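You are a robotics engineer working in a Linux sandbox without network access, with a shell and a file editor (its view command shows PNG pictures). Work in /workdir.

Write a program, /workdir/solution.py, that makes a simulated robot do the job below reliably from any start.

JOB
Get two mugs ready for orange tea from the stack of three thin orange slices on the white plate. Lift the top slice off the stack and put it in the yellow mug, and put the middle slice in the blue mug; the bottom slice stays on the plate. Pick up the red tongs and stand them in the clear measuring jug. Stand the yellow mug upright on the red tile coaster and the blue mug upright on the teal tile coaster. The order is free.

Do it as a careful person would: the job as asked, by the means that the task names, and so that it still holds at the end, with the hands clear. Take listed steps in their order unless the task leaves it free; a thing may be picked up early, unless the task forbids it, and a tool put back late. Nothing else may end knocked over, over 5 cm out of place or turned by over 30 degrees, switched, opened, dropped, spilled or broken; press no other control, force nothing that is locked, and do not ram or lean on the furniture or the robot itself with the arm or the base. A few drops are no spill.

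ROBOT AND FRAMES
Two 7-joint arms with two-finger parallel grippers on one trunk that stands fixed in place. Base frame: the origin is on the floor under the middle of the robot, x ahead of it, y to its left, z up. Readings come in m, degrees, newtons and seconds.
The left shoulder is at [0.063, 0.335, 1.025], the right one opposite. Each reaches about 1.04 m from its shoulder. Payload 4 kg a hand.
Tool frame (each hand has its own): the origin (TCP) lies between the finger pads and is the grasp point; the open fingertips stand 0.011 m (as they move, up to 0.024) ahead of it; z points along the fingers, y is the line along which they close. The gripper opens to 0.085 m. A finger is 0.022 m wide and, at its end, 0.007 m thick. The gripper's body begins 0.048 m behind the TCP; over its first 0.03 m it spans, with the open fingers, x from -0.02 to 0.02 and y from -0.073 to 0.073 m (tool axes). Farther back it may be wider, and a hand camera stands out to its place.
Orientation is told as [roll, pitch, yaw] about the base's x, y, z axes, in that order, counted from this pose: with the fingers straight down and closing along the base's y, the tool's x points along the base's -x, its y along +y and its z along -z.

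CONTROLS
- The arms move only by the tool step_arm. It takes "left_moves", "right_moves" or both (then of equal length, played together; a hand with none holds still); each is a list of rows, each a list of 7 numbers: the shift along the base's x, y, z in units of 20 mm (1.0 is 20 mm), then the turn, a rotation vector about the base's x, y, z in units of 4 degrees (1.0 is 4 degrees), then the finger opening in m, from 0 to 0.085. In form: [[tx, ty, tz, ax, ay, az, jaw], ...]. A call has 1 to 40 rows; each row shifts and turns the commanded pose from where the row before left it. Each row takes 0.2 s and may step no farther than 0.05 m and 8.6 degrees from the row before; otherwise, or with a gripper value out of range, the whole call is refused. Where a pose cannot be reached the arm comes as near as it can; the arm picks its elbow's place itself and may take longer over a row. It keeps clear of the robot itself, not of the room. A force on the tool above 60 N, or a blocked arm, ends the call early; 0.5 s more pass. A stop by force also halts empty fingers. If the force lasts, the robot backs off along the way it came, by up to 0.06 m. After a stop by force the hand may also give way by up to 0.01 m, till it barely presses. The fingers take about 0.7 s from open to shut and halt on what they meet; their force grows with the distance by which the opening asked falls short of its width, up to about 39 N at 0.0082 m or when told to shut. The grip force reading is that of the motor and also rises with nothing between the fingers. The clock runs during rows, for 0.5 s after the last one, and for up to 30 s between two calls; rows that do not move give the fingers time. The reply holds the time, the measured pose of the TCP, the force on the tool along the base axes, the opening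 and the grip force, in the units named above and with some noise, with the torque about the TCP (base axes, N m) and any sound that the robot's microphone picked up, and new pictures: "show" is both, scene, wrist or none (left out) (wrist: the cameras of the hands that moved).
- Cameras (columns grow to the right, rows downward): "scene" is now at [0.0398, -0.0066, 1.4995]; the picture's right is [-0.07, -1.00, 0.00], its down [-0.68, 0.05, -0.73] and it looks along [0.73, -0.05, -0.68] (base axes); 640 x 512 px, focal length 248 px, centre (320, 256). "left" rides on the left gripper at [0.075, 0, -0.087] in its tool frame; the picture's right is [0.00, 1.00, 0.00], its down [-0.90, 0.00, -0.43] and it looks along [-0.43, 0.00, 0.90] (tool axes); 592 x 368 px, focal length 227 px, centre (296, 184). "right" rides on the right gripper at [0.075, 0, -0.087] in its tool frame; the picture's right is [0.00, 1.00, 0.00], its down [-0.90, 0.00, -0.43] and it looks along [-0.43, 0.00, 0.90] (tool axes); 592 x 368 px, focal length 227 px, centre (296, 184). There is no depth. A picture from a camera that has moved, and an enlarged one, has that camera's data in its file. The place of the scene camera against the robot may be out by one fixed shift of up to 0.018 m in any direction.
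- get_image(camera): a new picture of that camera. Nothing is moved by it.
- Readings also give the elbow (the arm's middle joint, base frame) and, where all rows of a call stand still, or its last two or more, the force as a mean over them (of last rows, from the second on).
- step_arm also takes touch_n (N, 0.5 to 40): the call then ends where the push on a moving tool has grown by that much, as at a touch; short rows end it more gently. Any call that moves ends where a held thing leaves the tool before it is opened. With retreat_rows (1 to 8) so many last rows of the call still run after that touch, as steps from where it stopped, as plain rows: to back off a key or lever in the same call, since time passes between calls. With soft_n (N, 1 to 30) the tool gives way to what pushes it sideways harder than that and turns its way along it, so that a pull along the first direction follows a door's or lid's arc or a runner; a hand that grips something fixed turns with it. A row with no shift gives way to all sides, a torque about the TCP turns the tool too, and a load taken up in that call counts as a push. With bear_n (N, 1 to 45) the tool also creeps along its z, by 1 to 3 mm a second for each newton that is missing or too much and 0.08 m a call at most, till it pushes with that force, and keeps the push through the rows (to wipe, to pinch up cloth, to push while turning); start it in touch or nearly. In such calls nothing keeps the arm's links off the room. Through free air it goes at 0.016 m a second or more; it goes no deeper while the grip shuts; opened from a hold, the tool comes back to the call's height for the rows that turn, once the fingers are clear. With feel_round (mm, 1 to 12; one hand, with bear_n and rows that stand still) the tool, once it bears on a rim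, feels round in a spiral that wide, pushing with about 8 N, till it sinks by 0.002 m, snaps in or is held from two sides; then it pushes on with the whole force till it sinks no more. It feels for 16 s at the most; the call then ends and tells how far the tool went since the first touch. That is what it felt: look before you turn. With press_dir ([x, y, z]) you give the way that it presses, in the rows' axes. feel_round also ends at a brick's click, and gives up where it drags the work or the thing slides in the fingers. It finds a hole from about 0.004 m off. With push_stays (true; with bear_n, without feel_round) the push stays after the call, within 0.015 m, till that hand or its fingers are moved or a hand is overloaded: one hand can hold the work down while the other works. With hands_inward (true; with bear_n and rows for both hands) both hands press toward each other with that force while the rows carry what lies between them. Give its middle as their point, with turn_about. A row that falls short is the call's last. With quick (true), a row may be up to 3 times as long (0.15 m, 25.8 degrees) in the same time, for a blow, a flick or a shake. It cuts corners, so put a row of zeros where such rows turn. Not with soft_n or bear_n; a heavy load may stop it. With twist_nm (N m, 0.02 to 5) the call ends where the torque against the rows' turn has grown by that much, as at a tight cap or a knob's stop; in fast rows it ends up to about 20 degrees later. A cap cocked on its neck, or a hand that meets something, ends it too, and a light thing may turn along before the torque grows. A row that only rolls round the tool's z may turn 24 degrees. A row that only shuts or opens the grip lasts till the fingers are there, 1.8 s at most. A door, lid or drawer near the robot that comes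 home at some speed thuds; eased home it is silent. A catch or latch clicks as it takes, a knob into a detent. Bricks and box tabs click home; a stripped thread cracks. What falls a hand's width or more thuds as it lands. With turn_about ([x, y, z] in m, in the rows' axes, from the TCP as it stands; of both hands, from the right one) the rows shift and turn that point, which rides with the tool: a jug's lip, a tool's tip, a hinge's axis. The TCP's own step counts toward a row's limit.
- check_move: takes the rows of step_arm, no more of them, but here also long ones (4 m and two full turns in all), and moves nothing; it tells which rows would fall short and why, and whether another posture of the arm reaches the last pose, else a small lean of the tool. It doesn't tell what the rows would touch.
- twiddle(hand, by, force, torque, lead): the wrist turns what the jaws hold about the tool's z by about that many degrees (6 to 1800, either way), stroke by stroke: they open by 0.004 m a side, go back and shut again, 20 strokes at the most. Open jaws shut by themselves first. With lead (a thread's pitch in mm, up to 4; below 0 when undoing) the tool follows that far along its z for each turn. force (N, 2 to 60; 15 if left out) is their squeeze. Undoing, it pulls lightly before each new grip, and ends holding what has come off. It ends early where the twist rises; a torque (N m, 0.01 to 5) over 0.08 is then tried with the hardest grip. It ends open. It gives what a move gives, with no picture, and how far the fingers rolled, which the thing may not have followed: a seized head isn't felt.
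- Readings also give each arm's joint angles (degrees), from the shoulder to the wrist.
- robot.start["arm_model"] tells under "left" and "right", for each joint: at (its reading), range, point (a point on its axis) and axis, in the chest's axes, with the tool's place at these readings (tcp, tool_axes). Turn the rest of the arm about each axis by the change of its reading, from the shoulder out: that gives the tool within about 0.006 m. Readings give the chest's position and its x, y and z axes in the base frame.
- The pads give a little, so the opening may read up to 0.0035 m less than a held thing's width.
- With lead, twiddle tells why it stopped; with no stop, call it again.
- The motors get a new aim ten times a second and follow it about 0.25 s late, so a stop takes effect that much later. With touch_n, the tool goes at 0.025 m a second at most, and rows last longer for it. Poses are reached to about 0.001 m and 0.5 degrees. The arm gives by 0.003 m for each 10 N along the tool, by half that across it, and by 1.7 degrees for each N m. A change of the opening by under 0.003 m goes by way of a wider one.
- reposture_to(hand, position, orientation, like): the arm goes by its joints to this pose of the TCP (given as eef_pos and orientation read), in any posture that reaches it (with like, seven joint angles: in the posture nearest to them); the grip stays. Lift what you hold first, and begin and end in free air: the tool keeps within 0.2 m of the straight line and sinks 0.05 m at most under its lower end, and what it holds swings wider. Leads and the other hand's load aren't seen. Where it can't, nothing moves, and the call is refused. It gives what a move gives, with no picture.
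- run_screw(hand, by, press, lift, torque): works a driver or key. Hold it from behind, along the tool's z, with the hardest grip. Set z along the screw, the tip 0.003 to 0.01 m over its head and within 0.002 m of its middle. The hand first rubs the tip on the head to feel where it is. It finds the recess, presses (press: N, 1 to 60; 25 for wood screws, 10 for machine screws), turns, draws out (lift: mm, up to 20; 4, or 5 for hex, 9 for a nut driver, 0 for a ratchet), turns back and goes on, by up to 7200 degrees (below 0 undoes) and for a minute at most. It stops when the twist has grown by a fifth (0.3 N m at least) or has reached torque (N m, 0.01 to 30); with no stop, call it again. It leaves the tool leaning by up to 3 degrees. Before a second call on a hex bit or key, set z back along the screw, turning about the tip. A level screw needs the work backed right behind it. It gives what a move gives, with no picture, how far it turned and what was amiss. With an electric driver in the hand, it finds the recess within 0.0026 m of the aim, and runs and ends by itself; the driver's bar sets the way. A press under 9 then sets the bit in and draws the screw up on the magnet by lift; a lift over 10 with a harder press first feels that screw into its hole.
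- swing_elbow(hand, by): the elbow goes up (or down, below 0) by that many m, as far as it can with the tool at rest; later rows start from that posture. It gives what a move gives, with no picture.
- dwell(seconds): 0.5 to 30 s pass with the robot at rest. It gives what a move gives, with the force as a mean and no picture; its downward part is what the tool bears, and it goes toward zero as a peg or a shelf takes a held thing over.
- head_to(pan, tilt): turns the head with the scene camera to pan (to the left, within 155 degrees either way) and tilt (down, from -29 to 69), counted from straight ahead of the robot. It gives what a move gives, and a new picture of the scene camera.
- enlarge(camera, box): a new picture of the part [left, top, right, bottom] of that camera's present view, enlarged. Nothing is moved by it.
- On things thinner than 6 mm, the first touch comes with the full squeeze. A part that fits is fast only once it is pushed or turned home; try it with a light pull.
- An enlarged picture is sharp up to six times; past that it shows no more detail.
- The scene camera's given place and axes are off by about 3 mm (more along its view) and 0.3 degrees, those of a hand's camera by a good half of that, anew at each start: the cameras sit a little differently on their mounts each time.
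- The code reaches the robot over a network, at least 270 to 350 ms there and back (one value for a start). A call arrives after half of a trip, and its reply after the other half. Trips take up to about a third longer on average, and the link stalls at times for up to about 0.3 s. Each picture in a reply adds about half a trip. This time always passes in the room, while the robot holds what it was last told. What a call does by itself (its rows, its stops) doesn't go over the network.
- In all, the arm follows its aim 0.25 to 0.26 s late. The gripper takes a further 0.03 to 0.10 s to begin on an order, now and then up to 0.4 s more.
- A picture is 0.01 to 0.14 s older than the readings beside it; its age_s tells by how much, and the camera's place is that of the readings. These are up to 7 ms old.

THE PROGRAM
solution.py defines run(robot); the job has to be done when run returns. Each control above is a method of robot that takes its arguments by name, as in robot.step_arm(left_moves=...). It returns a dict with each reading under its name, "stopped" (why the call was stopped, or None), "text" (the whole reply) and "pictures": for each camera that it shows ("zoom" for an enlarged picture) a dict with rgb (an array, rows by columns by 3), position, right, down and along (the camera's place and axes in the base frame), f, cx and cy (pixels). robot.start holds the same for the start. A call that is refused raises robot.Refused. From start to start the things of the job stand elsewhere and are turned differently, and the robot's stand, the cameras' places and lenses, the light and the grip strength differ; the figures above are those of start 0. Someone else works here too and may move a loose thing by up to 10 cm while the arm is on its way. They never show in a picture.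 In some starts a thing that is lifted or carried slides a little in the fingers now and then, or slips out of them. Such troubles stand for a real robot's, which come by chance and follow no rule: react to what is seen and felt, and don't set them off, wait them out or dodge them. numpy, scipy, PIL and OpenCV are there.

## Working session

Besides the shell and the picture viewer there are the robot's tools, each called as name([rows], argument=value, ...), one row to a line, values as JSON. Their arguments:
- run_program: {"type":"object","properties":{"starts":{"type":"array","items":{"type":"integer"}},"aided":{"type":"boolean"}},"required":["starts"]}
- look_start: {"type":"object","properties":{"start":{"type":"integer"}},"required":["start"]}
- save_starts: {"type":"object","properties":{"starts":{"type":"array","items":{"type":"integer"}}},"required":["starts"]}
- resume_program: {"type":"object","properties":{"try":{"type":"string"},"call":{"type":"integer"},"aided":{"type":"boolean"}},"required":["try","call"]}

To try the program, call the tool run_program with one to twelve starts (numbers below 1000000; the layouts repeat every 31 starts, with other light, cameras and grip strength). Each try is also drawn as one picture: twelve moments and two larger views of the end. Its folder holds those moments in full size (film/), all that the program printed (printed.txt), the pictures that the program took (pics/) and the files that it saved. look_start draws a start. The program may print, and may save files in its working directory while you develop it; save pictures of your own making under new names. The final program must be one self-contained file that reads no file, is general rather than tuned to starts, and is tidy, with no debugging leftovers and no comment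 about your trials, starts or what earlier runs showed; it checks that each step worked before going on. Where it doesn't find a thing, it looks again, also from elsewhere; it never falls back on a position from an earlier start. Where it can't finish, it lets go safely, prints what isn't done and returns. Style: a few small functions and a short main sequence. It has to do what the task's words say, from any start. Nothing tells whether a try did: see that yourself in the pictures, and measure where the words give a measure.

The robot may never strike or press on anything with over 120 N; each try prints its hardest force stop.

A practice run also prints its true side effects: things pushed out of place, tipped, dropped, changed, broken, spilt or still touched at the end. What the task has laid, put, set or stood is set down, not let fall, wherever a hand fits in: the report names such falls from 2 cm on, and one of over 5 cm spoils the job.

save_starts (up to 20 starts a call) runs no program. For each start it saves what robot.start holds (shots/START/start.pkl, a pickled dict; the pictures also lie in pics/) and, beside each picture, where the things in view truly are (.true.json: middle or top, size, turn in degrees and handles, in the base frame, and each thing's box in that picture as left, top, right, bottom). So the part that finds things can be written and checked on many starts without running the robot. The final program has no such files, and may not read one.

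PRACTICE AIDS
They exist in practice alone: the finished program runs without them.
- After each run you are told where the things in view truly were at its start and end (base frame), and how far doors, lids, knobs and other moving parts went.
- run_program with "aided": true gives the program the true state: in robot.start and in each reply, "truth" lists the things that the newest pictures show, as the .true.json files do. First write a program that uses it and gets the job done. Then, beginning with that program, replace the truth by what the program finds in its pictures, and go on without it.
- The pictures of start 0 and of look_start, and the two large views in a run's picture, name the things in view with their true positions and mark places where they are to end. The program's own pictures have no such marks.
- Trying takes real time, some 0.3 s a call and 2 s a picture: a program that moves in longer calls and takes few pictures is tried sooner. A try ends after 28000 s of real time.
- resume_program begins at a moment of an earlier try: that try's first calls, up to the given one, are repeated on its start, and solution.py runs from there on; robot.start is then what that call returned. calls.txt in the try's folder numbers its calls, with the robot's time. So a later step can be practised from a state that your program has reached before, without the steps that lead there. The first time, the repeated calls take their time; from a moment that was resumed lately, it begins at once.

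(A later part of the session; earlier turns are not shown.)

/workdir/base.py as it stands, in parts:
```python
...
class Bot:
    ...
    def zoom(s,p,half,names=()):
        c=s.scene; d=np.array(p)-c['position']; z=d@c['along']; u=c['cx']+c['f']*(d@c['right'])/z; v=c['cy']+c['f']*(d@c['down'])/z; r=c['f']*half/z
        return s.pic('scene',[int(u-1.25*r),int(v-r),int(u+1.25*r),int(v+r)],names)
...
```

```bash
cd /workdir && grep -n "ERRAND the tongs" runs/008_start{6,11,7}/log.txt; awk '/ERRAND the tongs/{f=1} f{print} /^END/{f=0}' runs/008_start6/log.txt | cut -c1-165 | sed 's/J \[.*\]//' | grep -v "F .* m0\.[0-2]" | head -42;  awk '/ERRAND the tongs/{f=1} f{print} /^END/{f=0}' runs/008_start11/log.txt | cut -c1-165 | sed 's/J \[.*\]//' | grep -v "F .* m0\.[0-2]"| head -40
```

```text
runs/008_start6/log.txt:264:ERRAND the tongs in the jug
runs/008_start6/log.txt:305:ERRAND the tongs in the jug
runs/008_start11/log.txt:315:ERRAND the tongs in the jug
runs/008_start7/log.txt:257:ERRAND the tongs in the jug
ERRAND the tongs in the jug
  PLAN left 2.65 [0.688 0.26  0.906] az-3 t25 xaz-3 0.2s
  PLAN right 107.69 [0.682 0.256 0.908] az13 t37 xaz-12 0.3s
104 t317 l 15  [0.659 0.261 0.989] err [0.1 -0.2 -0.4] jaw 0.085 w 0.0852 g 0 F [-0 -1 -0]  
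105 t320 swing_elbow left  
106 t321 l 1 look [0.659 0.262 0.989] err [0.1 0.1 -0.2] jaw 0.085 w 0.0852 g 0 F [0 -0 0]  
    F tongs [0.7484 0.2541 0.875 ] 177 m0.93 d[-3.4 -1.9 0.0] 0.4s
  PLAN left 2.73 [0.685 0.257 0.906] az-3 t25 xaz-3 0.2s
107 t324 l 5  [0.684 0.256 0.94 ] err [-0.9 -0.5 -0.5] jaw 0.085 w 0.0852 g 0 F [-1 -0 0]  
      T tongs [0.681, 0.215, 0.89] yaw 162.0 tilt 0 [0.875, 0.905] tool [-21.9 41.5 45.5]
108 t326 l 8 touch [0.684 0.258 0.913] err [-1.1 0.0 6.8] jaw 0.085 w 0.0852 g 0 F [-0 0 0]  stopped in row 7 (left hand): the force on
109 t329 l 5  [0.685 0.256 0.913] err [0.2 -1.5 -0.2] jaw 0.014 w 0.0140 g 0 F [0 -1 -1]  
      T tongs [0.683, 0.221, 0.89] yaw 164.0 tilt 0 [0.875, 0.905] tool [-9.8 35.2 20.7]
110 t330 l 2  [0.684 0.257 0.913] err [0.1 -0.9 -0.1] jaw 0.000 w 0.0042 g 19 F [1 0 -1]  
      T tongs [0.695, 0.222, 0.89] yaw -176.0 tilt 0 [0.875, 0.905] tool [1.0 34.2 26.0]
TROUBLE the tongs are not between the fingers
111 t332 l 2  [0.684 0.257 0.913] err [0.0 -1.0 0.1] jaw 0.085 w 0.0853 g 0 F [0 -0 0]  
      T tongs [0.694, 0.215, 0.89] yaw -178.0 tilt 0 [0.875, 0.905] tool [0.6 41.1 26.0]
112 t336 l 14  [0.631 0.26  1.031] err [1.4 -0.5 0.4] jaw 0.085 w 0.0853 g 0 F [0 -1 -1]  
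113 t340 l 14  [0.35  0.599 1.25 ] err [-0.2 -0.6 0.1] jaw 0.085 w 0.0853 g 0 F [1 -0 -0]  
END False
ERRAND the tongs in the jug
  PLAN left 3.22 [0.665 0.231 0.906] az2 t15 xaz2 0.2s
  PLAN right 164.98 [0.66  0.226 0.908] az29 t28 xaz176 0.2s
123 t380 l 15  [0.648 0.23  0.991] err [1.8 0.1 -1.9] jaw 0.078 w 0.0784 g 0 F [0 -0 -0]  
124 t383 swing_elbow left  
125 t384 l 1 look [0.648 0.23  0.991] err [1.8 0.1 -2.0] jaw 0.078 w 0.0784 g 0 F [-0 -1 -1]  
    F tongs [0.6924 0.23   0.875 ] -178 m0.93 d[-2.4 -2.0 0.0] 0.3s
  PLAN left 3.30 [0.662 0.229 0.906] az2 t15 xaz2 0.2s
126 t386 l 5  [0.662 0.228 0.94 ] err [-0.0 -0.8 -0.1] jaw 0.078 w 0.0784 g 0 F [1 1 0]  
127 t389 l 8 touch [0.662 0.229 0.905] err [0.1 -0.8 -0.2] jaw 0.078 w 0.0784 g 0 F [-0 0 -0]  
128 t392 l 5  [0.662 0.23  0.906] err [0.1 -0.0 0.6] jaw 0.014 w 0.0154 g 4 F [1 0 2]  
      T tongs [0.695, 0.231, 0.89] yaw 175.0 tilt 0 [0.875, 0.905] tool [27.2 -0.1 24.1]
129 t394 l 2  [0.662 0.229 0.906] err [-0.0 -0.4 0.5] jaw 0.000 w 0.0110 g 21 F [0 1 3]  
      T tongs [0.695, 0.233, 0.89] yaw 175.0 tilt 0 [0.875, 0.905] tool [27.4 -2.5 24.1]
130 t396 l 6  [0.663 0.228 0.946] err [0.4 -1.1 0.1] jaw 0.000 w 0.0110 g 21 F [0 -0 -2]  
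      T tongs [0.695, 0.232, 0.93] yaw 175.0 tilt 0 [0.914, 0.945] tool [27.1 -2.2 23.6]
  PLACE [0.518 0.126 1.057] az-90 t58 xaz90 0.0s
131 t399 l 11  [0.616 0.198 1.105] err [-0.6 0.7 1.3] jaw 0.000 w 0.0110 g 21 F [0 0 -2]  
      T tongs [0.64, 0.206, 1.078] yaw -165.0 tilt 25 [1.015, 1.141] tool [27.4 -1.8 24.3]
132 t400 l 1 look [0.616 0.198 1.105] err [-0.6 0.8 1.5] jaw 0.000 w 0.0110 g 21 F [-0 0 -2]  
    F yellow mug [ 0.6775 -0.2595  0.875 ] 64 m0.60 d[-1.5 -11.5 0.0] 0.1s
ERRAND the tongs in the jug
  PLAN left 3.43 [0.797 0.215 0.908] az-61 t28 xaz90 0.2s
  PLAN right 3.13 [0.807 0.043 0.909] az63 t43 xaz-68 0.2s
130 t415 r 21  [0.785 0.002 0.979] err [-0.2 1.4 -1.8] jaw 0.053 w 0.0534 g 0 F [-0 -0 0]  
131 t417 swing_elbow right  
132 t418 r 1 look [0.785 0.002 0.979] err [-0.3 1.1 -1.1] jaw 0.053 w 0.0534 g 0 F [-0 0 -0]  
    F teal coaster [ 0.936 -0.019  0.875] 32 m0.51 d[6.0 -9.0 0.0] 0.1s
    F tongs [0.8091 0.1606 0.875 ] 95 m0.81 d[1.4 9.8 0.0] 0.5s
  PLAN right 3.25 [0.808 0.053 0.909] az63 t43 xaz-68 0.3s
133 t422 r 6  [0.808 0.055 0.948] err [0.4 2.3 -1.6] jaw 0.053 w 0.0534 g 0 F [-0 -1 0]  
134 t424 r 8 touch [0.809 0.053 0.915] err [1.3 2.0 -1.5] jaw 0.053 w 0.0534 g 0 F [-1 0 0]  
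135 t427 r 5  [0.808 0.054 0.916] err [0.8 2.9 5.1] jaw 0.014 w 0.0170 g 17 F [-1 -0 7]  
      T tongs [0.808, 0.149, 0.89] yaw 90.0 tilt 0 [0.875, 0.905] tool [-62.5 4.2 76.3]
136 t429 r 2  [0.807 0.053 0.917] err [-0.0 2.6 6.1] jaw 0.000 w 0.0170 g 39 F [-3 -1 7]  
      T tongs [0.807, 0.149, 0.89] yaw 90.0 tilt 3 [0.873, 0.907] tool [-62.3 4.1 77.3]
137 t431 r 6  [0.808 0.052 0.95 ] err [0.4 1.3 -0.4] jaw 0.000 w 0.0153 g 35 F [-1 -0 0]  
      T tongs [0.817, 0.147, 0.91] yaw 86.0 tilt 21 [0.875, 0.945] tool [-51.8 1.4 89.6]
  PLACE [0.521 0.249 1.103] az45 t72 xaz45 0.0s
138 t438 r 30  [0.481 0.135 1.239] err [0.7 0.0 -0.8] jaw 0.000 w 0.0148 g 34 F [0 0 -1]  
      T tongs [0.528, 0.19, 1.163] yaw 70.0 tilt 115 [1.035, 1.291] tool [-46.4 -0.5 93.8]
139 t440 r 1 look [0.481 0.135 1.238] err [0.5 0.0 -1.4] jaw 0.000 w 0.0148 g 34 F [0 -0 -1]  
    F yellow mug [0.9076 0.129  0.875 ] 168 m0.56 d[11.5 6.0 -8.0] 0.1s
    F blue mug [ 0.9305 -0.0084  0.883 ] 128 m0.66 d[2.5 -3.5 0.0] 0.2s
    F teal coaster [ 0.928 -0.007  0.875] 34 m0.40 d[-2.0 3.0 0.0] 0.1s
  PLACE [0.521 0.249 1.103] az45 t72 xaz45 0.0s
140 t445 r 17  [0.522 0.25  1.27 ] err [1.8 1.2 1.3] jaw 0.000 w 0.0148 g 34 F [-0 1 0]  
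      T tongs [0.575, 0.302, 1.196] yaw 57.0 tilt 119 [1.069, 1.323] tool [-47.5 0.6 93.1]
141 t0 enlarge None 
    F jug [0.5715 0.3055 0.875 ] -132 m0.35 d[-8.0 -2.0 0.0] 0.2s
142 t453 r 39 touch [0.521 0.25  1.123] err [2.4 2.7 41.2] jaw 0.000 w 0.0148 g 34 F [-0 0 -1]  stopped in row 32 (right hand): the force o
      T tongs [0.576, 0.305, 1.052] yaw 57.0 tilt 121 [0.927, 1.176] tool [-43.9 -0.3 95.7]
      T measuring jug [0.59, 0.312, 0.961] yaw -134.0 tilt 15 [0.866, 1.056] tool [-125.8 4.4 137.9]
143 t456 r 8  [0.522 0.25  1.124] err [0.8 0.1 0.7] jaw 0.060 w 0.0605 g 0 F [-1 -1 0]  
      T tongs [0.57, 0.285, 1.013] yaw 48.0 tilt 103 [0.879, 1.148] tool [-87.4 8.8 90.0]
      T measuring jug [0.578, 0.314, 0.947] yaw -132.0 tilt 0 [0.875, 1.02] tool [-142.0 -6.3 135.4]
144 t457 r 2  [0.522 0.25  1.124] err [0.8 0.1 1.0] jaw 0.085 w 0.0850 g 0 F [-0 -1 0]  
145 t461 r 14  [0.434 0.162 1.166] err [-0.2 -0.7 2.0] jaw 0.085 w 0.0850 g 0 F [0 0 1]  
146 t468 r 22  [ 0.35  -0.601  1.252] err [0.2 -1.3 2.3] jaw 0.085 w 0.0850 g 0 F [-1 -0 1]  
END True
```

```bash
cd /workdir && for s in 0 9 11; do echo == $s; awk '/ERRAND a slice in the blue/{f++} f==1{print} /^END/{if(f)f++}' runs/008_start$s/log.txt | cut -c1-175 | sed 's/J \[[^]]*\]//' | grep -v "  F \|PLAN"; done; grep -h "V rud\|V rim\|TOP" runs/008_*/log.txt | awk '{printf "%s ", ($1=="TOP")?$2:substr($2,1,3) $3}'
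```

```text
== 0
ERRAND a slice in the blue mug
33 t108 r 14  [ 0.509 -0.485  0.984] err [-0.4 -1.1 -0.0] jaw 0.080 w 0.0805 g 0 F [0 0 0]  
34 t110 swing_elbow right  [0.5081, -0.4849, 0.9838] 
35 t111 r 1 look [ 0.508 -0.485  0.984] err [-0.8 -1.0 -0.0] jaw 0.080 w 0.0805 g 0 F [0 1 -0]  
36 t114 r 10  [ 0.559 -0.432  0.944] err [-0.5 -0.9 -0.4] jaw 0.000 w 0.0000 g 26 F [0 0 -0]  
37 t118 r 25 touch [ 0.559 -0.432  0.919] err [-1.0 -1.9 21.7] jaw 0.000 w 0.0000 g 28 F [0 1 1]  stopped in row 16 (right hand): the force on the tool
38 t120 r 2  [ 0.558 -0.431  0.927] err [-0.2 1.1 -0.2] jaw 0.000 w 0.0000 g 26 F [0 -1 -0]  
  TOP 0.0206 [ 0.5591 -0.4309]
39 t122 r 2  [ 0.558 -0.431  0.927] err [-0.2 1.0 -0.5] jaw 0.080 w 0.0807 g 0 F [1 -1 1]  
40 t124 r 9 touch [ 0.56  -0.431  0.912] err [0.6 0.5 0.2] jaw 0.080 w 0.0807 g 0 F [0 -0 -1]  
41 t126 r 3 touch [ 0.559 -0.43   0.908] err [0.3 1.1 -0.2] jaw 0.080 w 0.0807 g 0 F [-0 1 0]  
42 t127 r 2  [ 0.559 -0.43   0.908] err [0.4 1.1 0.1] jaw 0.052 w 0.0553 g 11 F [1 0 0]  
43 t129 r 5  [ 0.558 -0.431  0.934] err [-0.1 0.2 0.3] jaw 0.052 w 0.0553 g 10 F [-0 1 0]  
      T orange slice [0.559, -0.431, 0.917] yaw 90.0 tilt 0 [0.913, 0.921] tool [0.5 0.2 16.6]
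  PLACE [ 0.502 -0.156  0.991] az0 t0 xaz45 0.0s
44 t133 r 13  [ 0.523 -0.262  1.006] err [-0.6 -0.2 -0.8] jaw 0.052 w 0.0553 g 10 F [1 0 -1]  
      T orange slice [0.523, -0.262, 0.989] yaw 90.0 tilt 0 [0.985, 0.993] tool [0.2 -0.5 16.9]
45 t134 r 1 look [ 0.523 -0.263  1.006] err [-0.4 -0.5 -1.0] jaw 0.052 w 0.0553 g 11 F [0 -0 -0]  
  PLACE [ 0.5   -0.156  0.991] az0 t0 xaz45 0.0s
46 t137 r 6  [ 0.499 -0.156  1.011] err [-1.3 -0.5 -0.1] jaw 0.052 w 0.0518 g 0 F [0 -0 -0]  stopped in row 6 (right hand): the held thing left the too
      T orange slice [0.503, -0.156, 0.885] yaw -83.0 tilt 180 [0.881, 0.889] tool [2.9 2.7 125.7]
TROUBLE the right arm fell short or was stopped: stopped in row 6 (right hand): the held thing left the tool; the commanded pose is now the measured one
47 t138 r 2  [ 0.499 -0.156  1.011] err [0.1 -0.1 0.1] jaw 0.080 w 0.0810 g 0 F [1 1 1]  
48 t141 r 12  [ 0.446 -0.208  1.085] err [0.3 0.7 -0.4] jaw 0.080 w 0.0810 g 0 F [-2 1 0]  
  PLACE [ 0.5   -0.156  0.991] az0 t0 xaz45 0.0s
49 t143 r 2  [ 0.448 -0.208  1.065] err [0.3 0.4 -1.2] jaw 0.080 w 0.0810 g 0 F [-0 1 1]  
50 t144 r 1 look [ 0.448 -0.208  1.065] err [0.2 0.3 -1.1] jaw 0.080 w 0.0810 g 0 F [1 0 2]  
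  V ruddiness 0.80
51 t148 r 14  [ 0.35 -0.6   1.25] err [0.1 -0.1 0.0] jaw 0.085 w 0.0850 g 0 F [-0 1 -0]  
END False
== 9
ERRAND a slice in the blue mug
33 t112 r 13  [ 0.486 -0.263  0.985] err [1.3 1.3 1.0] jaw 0.080 w 0.0802 g 0 F [0 0 0]  
34 t113 swing_elbow right  [0.4857, -0.2632, 0.9849] 
35 t114 r 1 look [ 0.486 -0.263  0.985] err [1.2 1.3 1.0] jaw 0.080 w 0.0802 g 0 F [-0 1 0]  
36 t118 r 11  [ 0.559 -0.267  0.944] err [-0.6 -1.7 -0.4] jaw 0.000 w 0.0001 g 24 F [-0 1 1]  
37 t122 r 25 touch [ 0.56  -0.263  0.919] err [-0.3 -0.2 21.7] jaw 0.000 w 0.0001 g 20 F [-0 0 0]  stopped in row 14 (right hand): the force on the t
38 t123 r 2  [ 0.56  -0.264  0.928] err [-0.3 -0.3 0.5] jaw 0.000 w 0.0001 g 24 F [-1 -0 0]  
  TOP 0.0206 [ 0.5595 -0.265 ]
39 t125 r 2  [ 0.56  -0.264  0.928] err [-0.3 -0.2 0.2] jaw 0.080 w 0.0803 g 0 F [0 -1 0]  
40 t128 r 10 touch [ 0.559 -0.267  0.912] err [-0.8 -2.0 0.8] jaw 0.080 w 0.0803 g 0 F [0 0 -1]  
41 t130 r 4 touch [ 0.561 -0.264  0.908] err [0.3 -1.0 0.8] jaw 0.080 w 0.0803 g 0 F [-0 0 0]  
42 t132 r 2  [ 0.561 -0.264  0.909] err [0.3 -1.0 1.1] jaw 0.052 w 0.0555 g 10 F [-0 0 3]  
43 t133 r 5  [ 0.56  -0.264  0.934] err [-0.5 -0.6 0.8] jaw 0.052 w 0.0555 g 10 F [0 -0 -1]  
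      T orange slice [0.559, -0.264, 0.916] yaw 90.0 tilt 0 [0.912, 0.92] tool [-0.9 0.5 17.5]
  PLACE [0.486 0.024 0.991] az0 t0 xaz0 0.0s
44 t138 r 14  [ 0.512 -0.079  1.009] err [-0.5 0.1 1.9] jaw 0.052 w 0.0550 g 0 F [0 0 -0]  stopped in row 14 (right hand): the held thing left the to
      T orange slice [0.51, -0.073, 0.879] yaw 92.0 tilt 0 [0.875, 0.883] tool [-1.5 -5.9 129.9]
TROUBLE the right arm fell short or was stopped: stopped in row 14 (right hand): the held thing left the tool; the commanded pose is now the measured one
45 t141 r 11  [ 0.56  -0.265  0.933] err [0.1 0.1 -0.0] jaw 0.052 w 0.0522 g 0 F [1 -1 0]  
46 t144 r 13 touch [ 0.559 -0.265  0.908] err [-0.2 -0.4 9.8] jaw 0.052 w 0.0525 g 0 F [1 -0 0]  stopped in row 11 (right hand): the force on the too
47 t146 r 2  [ 0.559 -0.265  0.908] err [0.0 0.0 0.0] jaw 0.080 w 0.0804 g 0 F [-0 0 0]  
48 t149 r 12  [ 0.485 -0.265  0.985] err [0.9 0.1 2.1] jaw 0.080 w 0.0804 g 0 F [-0 0 -0]  
49 t152 r 14  [ 0.352 -0.602  1.25 ] err [2.1 -1.5 0.2] jaw 0.085 w 0.0851 g 0 F [0 0 -0]  
END False
== 11
ERRAND a slice in the blue mug
33 t113 r 13  [ 0.601 -0.304  0.982] err [1.3 2.3 -1.7] jaw 0.080 w 0.0799 g 0 F [-1 0 -0]  
34 t115 swing_elbow right  [0.6004, -0.304, 0.9829] 
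35 t116 r 1 look [ 0.6   -0.304  0.983] err [0.9 2.0 -1.1] jaw 0.080 w 0.0799 g 0 F [-0 -0 -1]  
36 t120 r 11  [ 0.653 -0.36   0.944] err [0.7 -0.6 -0.5] jaw 0.000 w 0.0002 g 31 F [0 1 0]  
37 t124 r 25 touch [ 0.653 -0.36   0.92 ] err [1.0 -0.9 21.8] jaw 0.000 w 0.0002 g 31 F [-1 0 1]  stopped in row 15 (right hand): the force on the t
38 t126 r 2  [ 0.653 -0.36   0.927] err [0.0 0.4 -0.9] jaw 0.000 w 0.0002 g 31 F [-1 -0 0]  
  TOP 0.0208 [ 0.6526 -0.3599]
39 t128 r 2  [ 0.653 -0.36   0.927] err [0.0 0.3 -0.9] jaw 0.080 w 0.0808 g 0 F [1 0 0]  
40 t130 r 9 touch [ 0.653 -0.36   0.912] err [0.0 0.1 -1.0] jaw 0.080 w 0.0808 g 0 F [0 1 0]  
41 t132 r 3 touch [ 0.653 -0.36   0.909] err [0.3 -0.2 -0.8] jaw 0.080 w 0.0808 g 0 F [0 0 1]  
42 t133 r 2  [ 0.653 -0.36   0.91 ] err [0.2 0.1 0.0] jaw 0.052 w 0.0555 g 10 F [-1 0 2]  
43 t135 r 5  [ 0.654 -0.36   0.934] err [1.2 0.1 -1.2] jaw 0.052 w 0.0555 g 10 F [-0 -0 0]  
      T orange slice [0.653, -0.359, 0.916] yaw 90.0 tilt 0 [0.912, 0.92] tool [-1.3 -0.1 17.5]
  PLACE [ 0.566 -0.117  0.991] az0 t0 xaz-45 0.0s
44 t137 r 11  [ 0.652 -0.359  0.995] err [49.7 -140.3 -11.3] jaw 0.052 w 0.0516 g 0 F [1 2 2]  stopped in row 5 (right hand): the held thing left th
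      T orange slice [0.65, -0.362, 0.892] yaw 90.0 tilt 0 [0.888, 0.896] tool [0.9 3.8 103.0]
TROUBLE the right arm fell short or was stopped: stopped in row 5 (right hand): the held thing left the tool; the commanded pose is now the measured one
45 t139 r 2  [ 0.652 -0.36   0.994] err [-0.3 -1.0 -0.5] jaw 0.080 w 0.0811 g 0 F [0 0 1]  
46 t142 r 12  [ 0.599 -0.306  1.069] err [0.3 -0.7 -1.1] jaw 0.080 w 0.0811 g 0 F [0 1 1]  
  PLACE [ 0.566 -0.117  0.991] az0 t0 xaz-45 0.0s
47 t145 r 8  [ 0.513 -0.065  1.065] err [0.4 -0.5 -1.0] jaw 0.080 w 0.0811 g 0 F [0 -0 0]  
48 t146 r 1 look [ 0.514 -0.065  1.064] err [0.5 -0.8 -1.4] jaw 0.080 w 0.0811 g 0 F [-0 -0 -0]  
  V ruddiness 0.06
49 t150 r 16  [ 0.352 -0.601  1.25 ] err [1.7 -1.2 -0.2] jaw 0.085 w 0.0852 g 0 F [0 0 0]  
END False
0.0285 rim0.35 rud0.90 0.0206 rud0.80 0.0285 rim0.44 rud0.83 0.0208 rim0.34 rud0.73 0.0284 rim0.42 rud0.85 0.0208 rud0.06 0.0208 rim0.35 rud0.76 0.0285 rim0.33 rud0.83 0.0288 rim0.32 rud0.71 0.0208 rim0.30 rud0.78 0.0286 rim0.33 rud0.83 0.0204 rim0.32 rud0.86 0.0285 rim0.33 rud0.86 0.0207 rim0.32 rud0.68 0.0287 rim0.38 rud0.84 0.0208 rim0.32 rud0.76 0.0285 rim0.35 rud1.00 0.0205 rim0.37 rud0.86 0.0285 rim0.33 rud0.87 0.0206 rim0.31 rud0.83 0.0288 rim0.40 rud0.82 0.0205 rim0.32 rud0.85 0.0286 rim0.49 rud0.90 0.0206 0.0080 rim0.31 rud0.75 
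```

```bash
cd /workdir && for s in 2 3 5 6 7 8 9 10 11; do echo "== $s"; awk '/ERRAND the tongs/{f=1} f{print} /^END/{f=0}' runs/008_start$s/log.txt | grep "PLAN\|PLACE\|T tongs\|T measuring\|jaw 0.000\|jaw 0.014" | awk '/PLAN/{p=$0} /PLACE/{q=$0} /T tongs/{match($0,/tool.*/); t=t" "substr($0,RSTART+5)} /T measuring/{match($0,/tilt [0-9]+/); t=t" JUG"substr($0,RSTART,RLENGTH)} /jaw 0.014/{match($0,/err.*F \[[^]]*\]/); e=substr($0,RSTART,RLENGTH)} /touch.*jaw 0.000/{match($0,/err[^]]*\]/); d=substr($0,RSTART,RLENGTH)} END{print p,q; print e,"| down",d; print t}' | tr -s ' '; done; python3 lg.py 008_start14 26 42 -f | grep "F st\|ERRAND\|T or\|SURVEY\|F plate"
```

```text
== 2
 PLAN left 2.39 [0.666 0.356 0.906] az29 t25 xaz29 0.2s PLACE [0.457 0.359 1.06 ] az-75 t48 xaz105 0.0s
err [0.8 -1.5 0.1] jaw 0.014 w 0.0157 g 4 F [2 -1 2] | down err [2.4 -1.3 16.0]
 [24.6 -0.8 28.5] [24.8 -2.1 28.6] [25.2 -2.1 29.0] [24.9 -1.4 28.5] [25.6 -1.9 28.7] [25.1 -1.7 28.3] [23.1 17.0 35.7]
== 3
 PLAN left 1.96 [0.63 0.221 0.906] az108 t15 xaz-72 0.2s PLACE [0.476 0.375 1.076] az-30 t58 xaz-30 0.0s
err [-0.4 -1.2 0.9] jaw 0.014 w 0.0160 g 7 F [1 1 3] | down err [1.0 -2.6 16.9]
 [-53.8 -0.1 30.2] [-53.1 -2.2 30.0] [-53.7 -2.1 29.6] [-53.8 -1.4 30.3] [-53.6 -1.8 29.3] [-52.8 -1.7 29.7] [-51.0 14.8 41.9]
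== 5
 PLAN left 2.36 [0.711 0.285 0.906] az21 t25 xaz21 0.3s PLACE [0.477 0.317 1.06 ] az-75 t48 xaz105 0.0s
err [0.2 0.1 0.4] jaw 0.014 w 0.0138 g 4 F [-0 -0 1] | down err [0.3 1.6 19.4]
 [26.4 -0.8 29.6] [26.0 -2.0 29.4] [26.4 -1.5 29.4] [26.1 -1.8 29.1] [26.4 -2.4 29.9] [26.4 -2.1 29.8] [21.1 14.9 42.4]
== 6
 PLAN left 3.30 [0.662 0.229 0.906] az2 t15 xaz2 0.2s PLACE [0.518 0.126 1.057] az-90 t58 xaz90 0.0s
err [0.1 -0.0 0.6] jaw 0.014 w 0.0154 g 4 F [1 0 2] | down err [-1.5 -1.4 18.4]
 [-21.9 41.5 45.5] [-9.8 35.2 20.7] [1.0 34.2 26.0] [0.6 41.1 26.0] [27.2 -0.1 24.1] [27.4 -2.5 24.1] [27.1 -2.2 23.6] [27.4 -1.8 24.3] [27.1 -1.7 24.1] [27.5 -2.5 23.8] [38.8 16.8 32.1]
== 7
 PLAN left 2.69 [ 0.577 -0.023 0.906] az-4 t25 xaz-4 0.4s PLACE [0.502 0.336 1.078] az60 t82 xaz-120 0.0s
err [-1.4 -0.2 1.7] jaw 0.014 w 0.0137 g 2 F [-2 -1 2] | down err [-3.7 -0.1 23.0]
 [54.8 -0.2 44.2] [54.7 -1.7 43.9] [54.7 -2.0 43.8] [54.4 -1.3 43.6] [54.7 -1.4 44.3] [54.1 -2.0 43.5] [54.9 13.1 36.9] JUGtilt 1 JUGtilt 0
== 8
 PLAN left 2.38 [0.724 0.299 0.906] az26 t25 xaz26 0.2s PLACE [0.453 0.185 1.078] az-75 t82 xaz105 0.0s
err [0.7 -0.6 1.0] jaw 0.014 w 0.0126 g 3 F [0 -1 1] | down err [2.5 1.0 20.8]
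 [51.9 -1.5 43.2] [52.4 -2.3 44.0] [52.1 -1.6 43.3] [52.8 -0.5 43.6] [53.2 -1.6 43.3] [52.9 16.8 35.8]
== 9
 PLAN left 1.89 [0.669 0.303 0.906] az5 t25 xaz5 0.2s PLACE [0.472 0.451 1.08 ] az90 t48 xaz-90 0.0s
err [0.5 -1.1 -0.3] jaw 0.014 w 0.0157 g 8 F [-0 -0 1] | down err [-2.2 -2.3 20.0]
 [52.3 -0.4 43.4] [52.9 2.4 43.8] [52.8 1.7 43.0] [52.1 1.7 43.4] [52.1 1.8 44.2] [52.7 1.6 44.3] [48.5 -20.1 54.3]
== 10
 PLAN left 1.88 [0.682 0.187 0.906] az-47 t25 xaz-47 0.2s PLACE [0.513 0.279 1.08 ] az60 t48 xaz-120 0.0s
err [-0.0 -1.3 -1.0] jaw 0.014 w 0.0167 g 7 F [1 0 0] | down err [-1.4 -1.5 23.2]
 [54.4 -1.1 43.6] [54.4 1.8 43.7] [54.2 2.1 43.5] [54.9 2.2 43.8] [54.2 2.0 44.7] [54.8 1.4 43.9] [49.9 -19.4 54.7]
== 11
 PLAN right 3.25 [0.808 0.053 0.909] az63 t43 xaz-68 0.3s PLACE [0.521 0.249 1.103] az45 t72 xaz45 0.0s
err [0.8 2.9 5.1] jaw 0.014 w 0.0170 g 17 F [-1 -0 7] | down err [2.4 2.7 41.2]
 [-62.5 4.2 76.3] [-62.3 4.1 77.3] [-51.8 1.4 89.6] [-46.4 -0.5 93.8] [-47.5 0.6 93.1] [-43.9 -0.3 95.7] JUGtilt 15 [-87.4 8.8 90.0] JUGtilt 0
SURVEY {'thorough': False}
 F stack [ 0.715 -0.4115 0.896 ] 0 m0.28 d[-0.5 -2.0 -8.0] 0.1s
 F stack [ 0.715 -0.4115 0.896 ] 0 m0.28 0.2s
 F stray slice [0.4475 0.4245 0.895 ] 0 m-0.00 0.1s
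 F plate [ 0.732 -0.379 0.875] 0 m0.56 d[-2.0 1.0 0.0] 0.1s
 F stack [ 0.7155 -0.4115 0.896 ] 0 m0.23 d[0.0 -2.0 -8.0] 0.2s
 F stack [ 0.7155 -0.4115 0.896 ] 0 m0.23 0.2s
 F stray slice [0.452 0.4215 0.895 ] 0 m-0.00 0.2s
 F plate [ 0.733 -0.381 0.875] 0 m0.70 d[1.0 -2.0 0.0] 0.1s
ERRAND the blue mug on the teal coaster
 F plate [ 0.731 -0.377 0.875] 0 m0.15 d[-2.0 4.0 0.0] 0.0s
 F plate [ 0.731 -0.377 0.875] 0 m0.16 d[-2.0 4.0 0.0] 0.0s
```

```bash
cd /workdir && python3 - <<'EOF'
import cv2,numpy as np,glob
F=sorted(glob.glob('runs/008_*/pics/*zoom.png'),key=lambda f:int(f.split('start')[1].split('/')[0])); im=[]
for f in F:
    a=cv2.imread(f); print(f,a.shape); a=cv2.resize(a,(560,448)); cv2.putText(a,f[9:17],(5,20),0,.6,(0,255,255),2); im.append(a)
while len(im)%3: im.append(im[0]*0)
cv2.imwrite('v/j.png',np.vstack([np.hstack(im[i:i+3]) for i in range(0,len(im),3)]))
EOF
```

```text
runs/008_start2/pics/152_zoom.png (512, 640, 3)
runs/008_start3/pics/149_zoom.png (512, 640, 3)
runs/008_start5/pics/145_zoom.png (512, 640, 3)
runs/008_start6/pics/170_zoom.png (512, 640, 3)
runs/008_start7/pics/144_zoom.png (512, 640, 3)
runs/008_start8/pics/152_zoom.png (512, 640, 3)
runs/008_start9/pics/182_zoom.png (512, 640, 3)
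runs/008_start10/pics/148_zoom.png (512, 640, 3)
runs/008_start11/pics/178_zoom.png (512, 640, 3)
```

View /workdir/v/j.png

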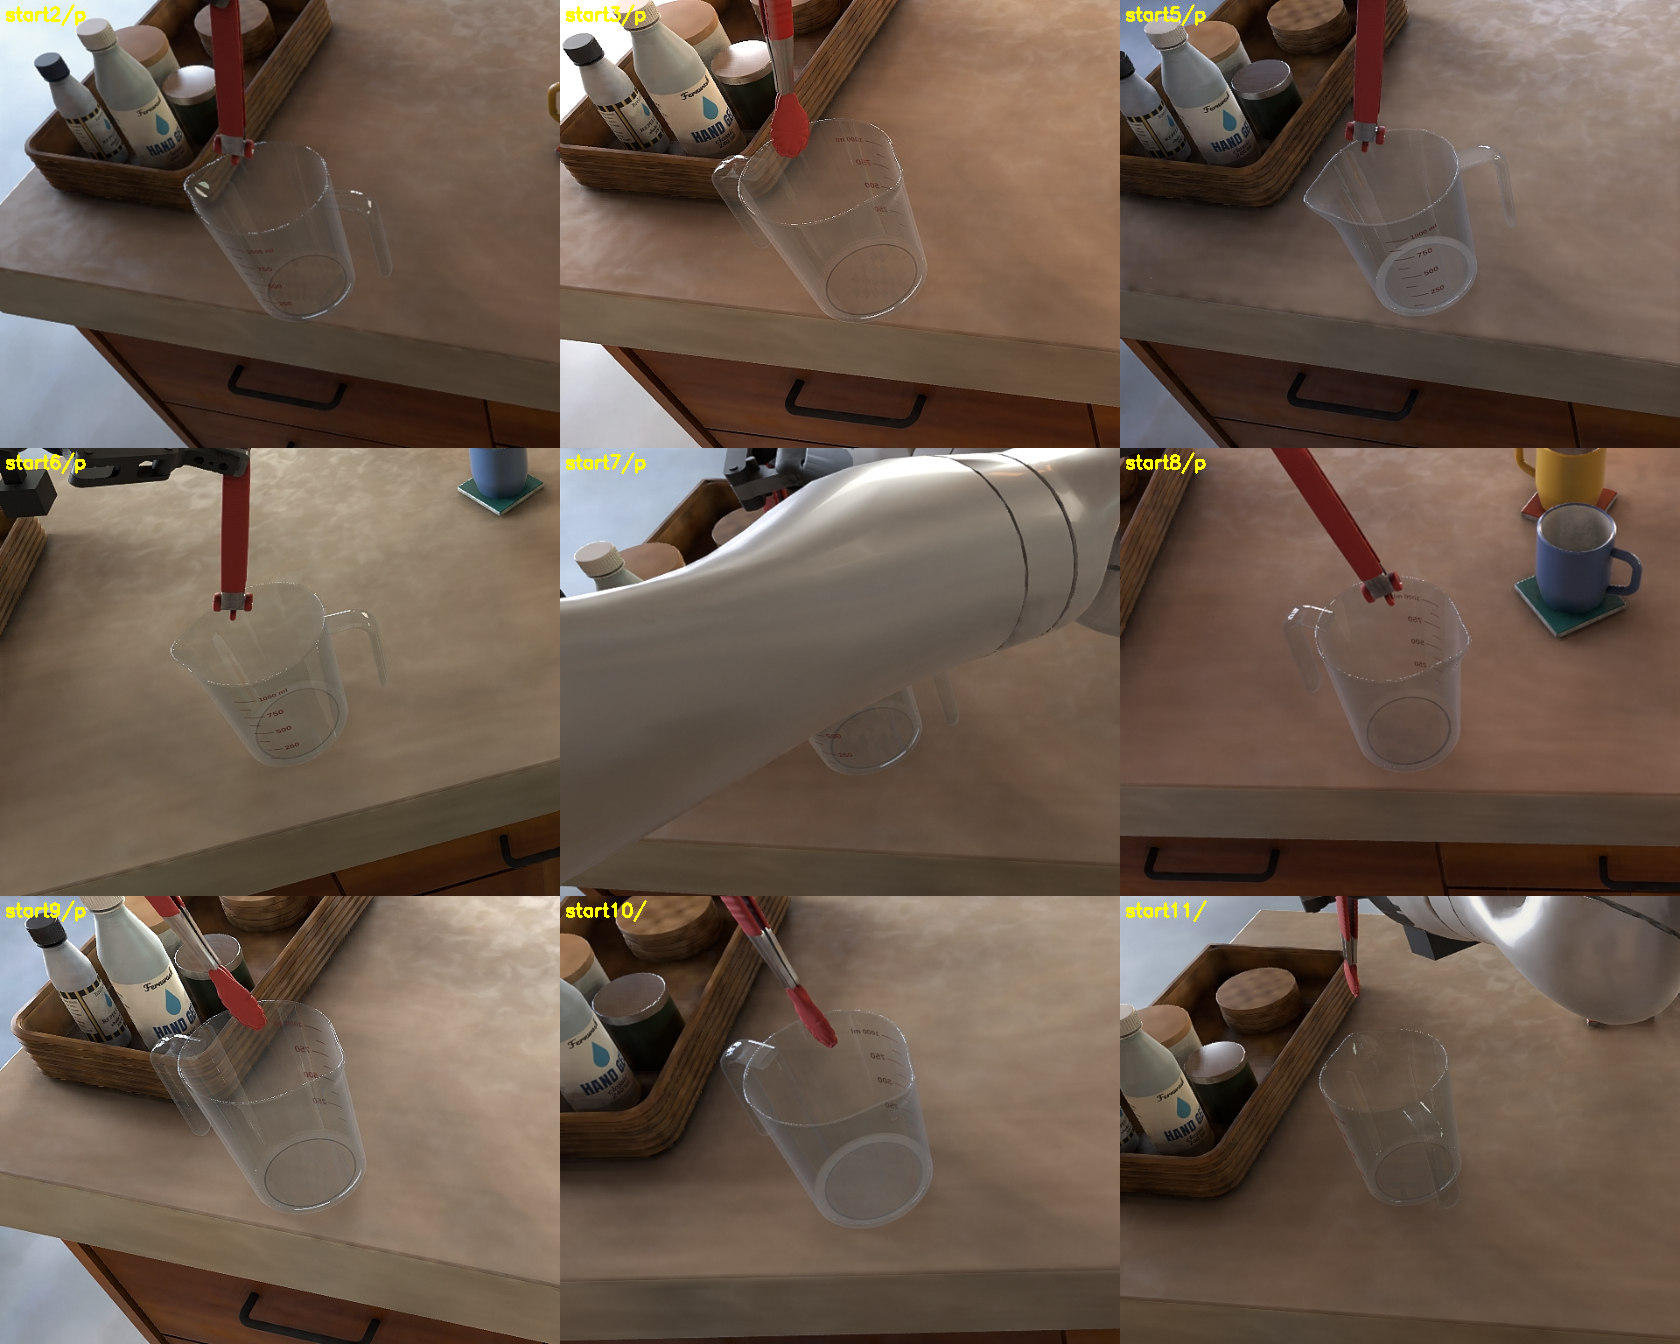

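```bash
cd /workdir; ls; wc -l src/*; cat mk.sh; cat src/p0_head.py
```

```text
base.py
col.py
core.py
crop.py
explore1.py
explore2.py
explore3.py
lay.py
layouts.pkl
lg.py
mk.sh
mont.py
old1
pics
runs
shots
solution.py
src
start0
t1.py
t10.py
t11.py
t12.py
t2.py
t3.py
t4.py
t5.py
t6.py
t7.py
t8.py
t9.py
tools_list.py
tp.py
tv.py
tv2.py
v
vis.py
   84 src/dev.py
  205 src/p0_head.py
  344 src/p1_vision.py
  160 src/p2_arm.py
  489 src/p3_job.py
 1282 total
#!/bin/sh
cat src/p0_head.py src/p1_vision.py src/p2_arm.py src/p3_job.py > core.py
if [ "$1" = dev ]; then cat core.py src/dev.py > solution.py; elif [ "$1" = final ]; then cp core.py solution.py; fi
"""Orange tea: a slice into each mug, the mugs onto their coasters, the tongs into the jug."""
from contextlib import suppress
from copy import copy
from dataclasses import dataclass, replace
from itertools import product

import cv2
import numpy as np
from scipy.ndimage import map_coordinates
from scipy.optimize import minimize
from scipy.spatial.transform import Rotation

# Sizes in m. Heights of things are counted from the counter top.
COUNTER = 0.875
WORK_MIDDLE, WORK_HALF = np.array([0.73, 0.0]), np.array([0.36, 0.72])
MUG_RADIUS, MUG_HEIGHT = 0.039, 0.090
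JUG_RADIUS, JUG_HEIGHT, JUG_FLOOR = 0.0585, 0.145, 0.007
SLICE_RADIUS, SLICE_THICK = 0.030, 0.008
PLATE_RADIUS, PLATE_HEIGHT, PLATE_FLOOR = 0.110, 0.017, 0.005
TILE_HALF, TILE_HEIGHT = 0.044, 0.008
TRAY_LENGTH, TRAY_WIDTH = 0.39, 0.21
TONGS_HINGE, TONGS_TIP, TONGS_AXIS = -0.147, 0.132, 0.012
UPPER_ARM, FOREARM, HAND, OPEN = 0.4209, 0.3146, 0.3096, 0.085
CAMERA = np.array([0.075, 0.0, -0.087])  # the hand camera's place in the tool's axes
AHEAD, LEFT, UP = np.eye(3)
BARRED = 100.0  # the cost of a pose that touches something or is out of reach


class Trouble(Exception):
    """A step cannot go on as planned."""


@dataclass
class Thing:
    """Something found: its place, its turn in degrees, and how well it matched."""
    at: np.ndarray
    turn: float = 0.0
    match: float = 0.0


# ---------------------------------------------------------------- geometry; all of it takes arrays of cases

def heading(degrees):
    """Level unit vectors that point at these angles."""
    angle = np.radians(degrees)
    return np.stack([np.cos(angle), np.sin(angle), np.zeros_like(angle)], -1)


def bearing(vector):
    return np.degrees(np.arctan2(vector[..., 1], vector[..., 0]))


def apart(a, b):
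    """Distance seen from above."""
    return np.hypot(a[..., 0] - b[..., 0], a[..., 1] - b[..., 1])


def ramp(value, low, high):
    return np.clip((value - low) / (high - low), 0, 1)


def unit(vector):
    return vector / (np.linalg.norm(vector, axis=-1, keepdims=True) + 1e-12)


def cases(*options):
    """Every combination of the options, as one array for each."""
    return np.array(list(product(*options)), float).T


def turned(axis, degrees):
    vector = axis * np.asarray(degrees)[..., None]
    return Rotation.from_rotvec(vector.reshape(-1, 3), degrees=True).as_matrix().reshape(vector.shape + (3,))


def turn_between(start, goal):
    """The rotation vectors, in degrees, that lead from one pose to another."""
    change = goal[..., :3, :3] @ np.swapaxes(start[..., :3, :3], -1, -2)
    return Rotation.from_matrix(change.reshape(-1, 3, 3)).as_rotvec(degrees=True).reshape(change.shape[:-1])


def aimed(azimuth, tilt):
    """The hand tilted from straight down toward the azimuth, its camera on the upper side."""
    return turned(UP, azimuth) @ turned(-LEFT, tilt) @ np.diag([1.0, -1.0, -1.0])


def pose(position, rotation):
    matrix = np.zeros(np.broadcast_shapes(np.shape(position)[:-1], rotation.shape[:-2]) + (4, 4))
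    matrix[..., :3, :3], matrix[..., :3, 3], matrix[..., 3, 3] = rotation, position, 1
    return matrix


def spot(poses):
    return poses[..., :3, 3]


def shifted(poses, offset):
    return pose(spot(poses) + offset, poses[..., :3, :3])


def raised(poses, height):
    return shifted(poses, np.multiply.outer(height, UP))


def backed(poses, distance):
    return shifted(poses, -np.asarray(distance)[..., None] * poses[..., :3, 2])


def blend(start, goal, share):
    position = spot(start) + np.asarray(share)[..., None] * (spot(goal) - spot(start))
    return pose(position, turned(turn_between(start, goal), share) @ start[..., :3, :3])


def track(stops, step):
    """Poses from the first stop through the others, at most this far and 7 degrees apart, with a rest at the end."""
    parts = [stops[0][None]]
    for start, goal in zip(stops, stops[1:]):
        length = max(np.linalg.norm(spot(goal) - spot(start)) / step, np.linalg.norm(turn_between(start, goal)) / 7)
        parts.append(blend(start, goal, np.linspace(0, 1, int(np.ceil(length - 0.01)) + 1)[1:]))
    return np.concatenate(parts + [stops[-1][None]])


def rows_through(poses, jaws):
    """The rows of step_arm that lead from the first pose through the others."""
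    turns = turn_between(poses[:-1], poses[1:])
    return np.c_[np.diff(spot(poses), axis=0) / 0.02, turns / 4, np.broadcast_to(jaws, len(turns))]


def carried(poses, points):
    """Points that are given in the axes of these poses, in the axes that the poses are given in."""
    return points[..., :3] @ np.swapaxes(poses[..., :3, :3], -1, -2) + spot(poses)[..., None, :]


# ---------------------------------------------------------------- shapes

def ring(radius, height, ball):
    """A ring of balls (x, y, z, radius) that reaches out to this radius."""
    return np.c_[heading(np.arange(0, 360, 36)) * (radius - ball) + height * UP, np.full(10, ball)]


def tongs_half_gap(along):
    """Half the gap of the open tongs at this distance from their middle toward the tips."""
    return 0.0198 + 0.11 * along


def finger_reach(jaw):
    """How far the fingertips stand ahead of the TCP at this opening."""
    return 0.011 + 0.05715 * (np.sqrt(1 - (jaw / 2 / 0.05715 - 0.0958) ** 2) - 0.7627)


def hand_body(jaw):
    """The hand with its cameras and wrist, as balls in the tool's axes."""
    tip, half = finger_reach(jaw), jaw / 2
    pairs = [(x, half + 0.0035, tip - 0.0035, 0.0035) for x in (-0.0075, 0.0075)]
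    pairs += [(0, half + 0.002, tip - 0.018, 0.009), (0, half + 0.007, tip - 0.036, 0.012),
              (0, half + 0.014, tip - 0.062, 0.017), (0, 0.036 + 0.4 * half, -0.075, 0.02), (0, 0.016, -0.068, 0.02),
              (0.078, 0.012, -0.105, 0.026), (-0.044, 0.012, -0.095, 0.021), (0.055, 0.028, -0.165, 0.028)]
    wrist = [(0, 0, z, radius) for z, radius in ((-0.105, 0.042), (-0.15, 0.044), (-0.2, 0.048), (-0.255, 0.05))]
    return np.vstack([pairs, np.multiply(pairs, (1, -1, 1, 1)), wrist])


# Things as balls: the mug and the stack from the counter, the slice from its face, the tongs from their lower end.
MUG_WALL = np.vstack([ring(0.04, 0.084, 0.006), ring(0.04, 0.055, 0.01), ring(0.04, 0.028, 0.01), ring(0.03, 0.006, 0.006)])
MUG_BODY = np.vstack([MUG_WALL, [(0.066, 0, 0.07, 0.012), (0.066, 0, 0.045, 0.012)]])
SLICE_BODY = ring(SLICE_RADIUS, -SLICE_THICK / 2, SLICE_THICK / 2)
STACK_BODY = np.vstack([ring(SLICE_RADIUS + 0.002, PLATE_FLOOR + count * SLICE_THICK, 0.002) for count in (0, 3)])
TONGS_BODY = np.array([(-x, 0, 0, 0.012) for x in np.linspace(0.012, TONGS_TIP - TONGS_HINGE - 0.012, 14)])

# Things in the way, as upright boxes with round corners, counted from the thing's place and along its turn:
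# middle (x, y), half sides (x, y), rounding, bottom, top.
MUG_HANDLE = (0.058, 0, 0.013, 0, 0.007, 0.02, 0.084)
BOXES = {"mug": [(0, 0, 0, 0, 0.04, 0, MUG_HEIGHT), MUG_HANDLE], "handle": [MUG_HANDLE],
         "jug": [(0, 0, 0, 0, 0.06, 0, JUG_HEIGHT), (0.015, 0, 0.074, 0, 0.014, 0, JUG_HEIGHT)],
         "coaster": [(0, 0, TILE_HALF, TILE_HALF, 0, 0, TILE_HEIGHT)],
         "plate": [(0, 0, 0, 0, PLATE_RADIUS, 0, PLATE_HEIGHT)],
         "stack": [(0, 0, 0, 0, SLICE_RADIUS, -0.03, 0)], "slice": [(0, 0, 0, 0, SLICE_RADIUS, -0.03, 0)],
         "tongs": [(-0.075, 0, 0.06, 0, 0.018, 0, 0.024), (0.06, 0, 0.07, 0.03, 0.006, 0, 0.03)],
         "mouth": [(0, 0, 0, 0, 0.03, 0, 0.17)],
         "spine": [(0, 0, 0.135, 0, 0.003, 0, 0.026)],
         "stood": [(0, 0, 0, 0, 0.125, JUG_HEIGHT + 0.02, 0.28)],
         "tray": [(0, TRAY_WIDTH / 2, TRAY_LENGTH / 2, TRAY_WIDTH / 2, 0, 0, 0.07),
                  (-0.08, TRAY_WIDTH / 2, 0.095, 0.08, 0, 0, 0.2), (0.1, TRAY_WIDTH / 2, 0, 0, 0.06, 0, 0.11)],
         "counter": [(0, 0, 0.4, 2, 0, -0.9, 0)]}


def boxes_of(things):
    """The things' boxes, as rows of x, y, cosine, sine, half x, half y, rounding, bottom, top."""
    rows = []
    for name, thing in things.items():
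        ahead, left = heading(thing.turn), heading(thing.turn + 90)
        for x, y, *sides, bottom, top in BOXES[name.split()[-1]]:
            middle = thing.at + x * ahead + y * left
            rows.append((*middle[:2], *ahead[:2], *sides, middle[2] + bottom, middle[2] + top))
    return np.array(rows, np.float32).reshape(-1, 9)


def gaps(points, boxes):
    """The distance of each point from each box."""
    x, y, cosine, sine, half_x, half_y, rounding, bottom, top = boxes.T
    points = points.astype(np.float32)
    dx, dy, z = points[..., :1] - x, points[..., 1:2] - y, points[..., 2:]
    beside = np.hypot((abs(cosine * dx + sine * dy) - half_x).clip(0), (abs(cosine * dy - sine * dx) - half_y).clip(0))
    return np.hypot((beside - rounding).clip(0), np.maximum(z - top, bottom - z).clip(0))
```

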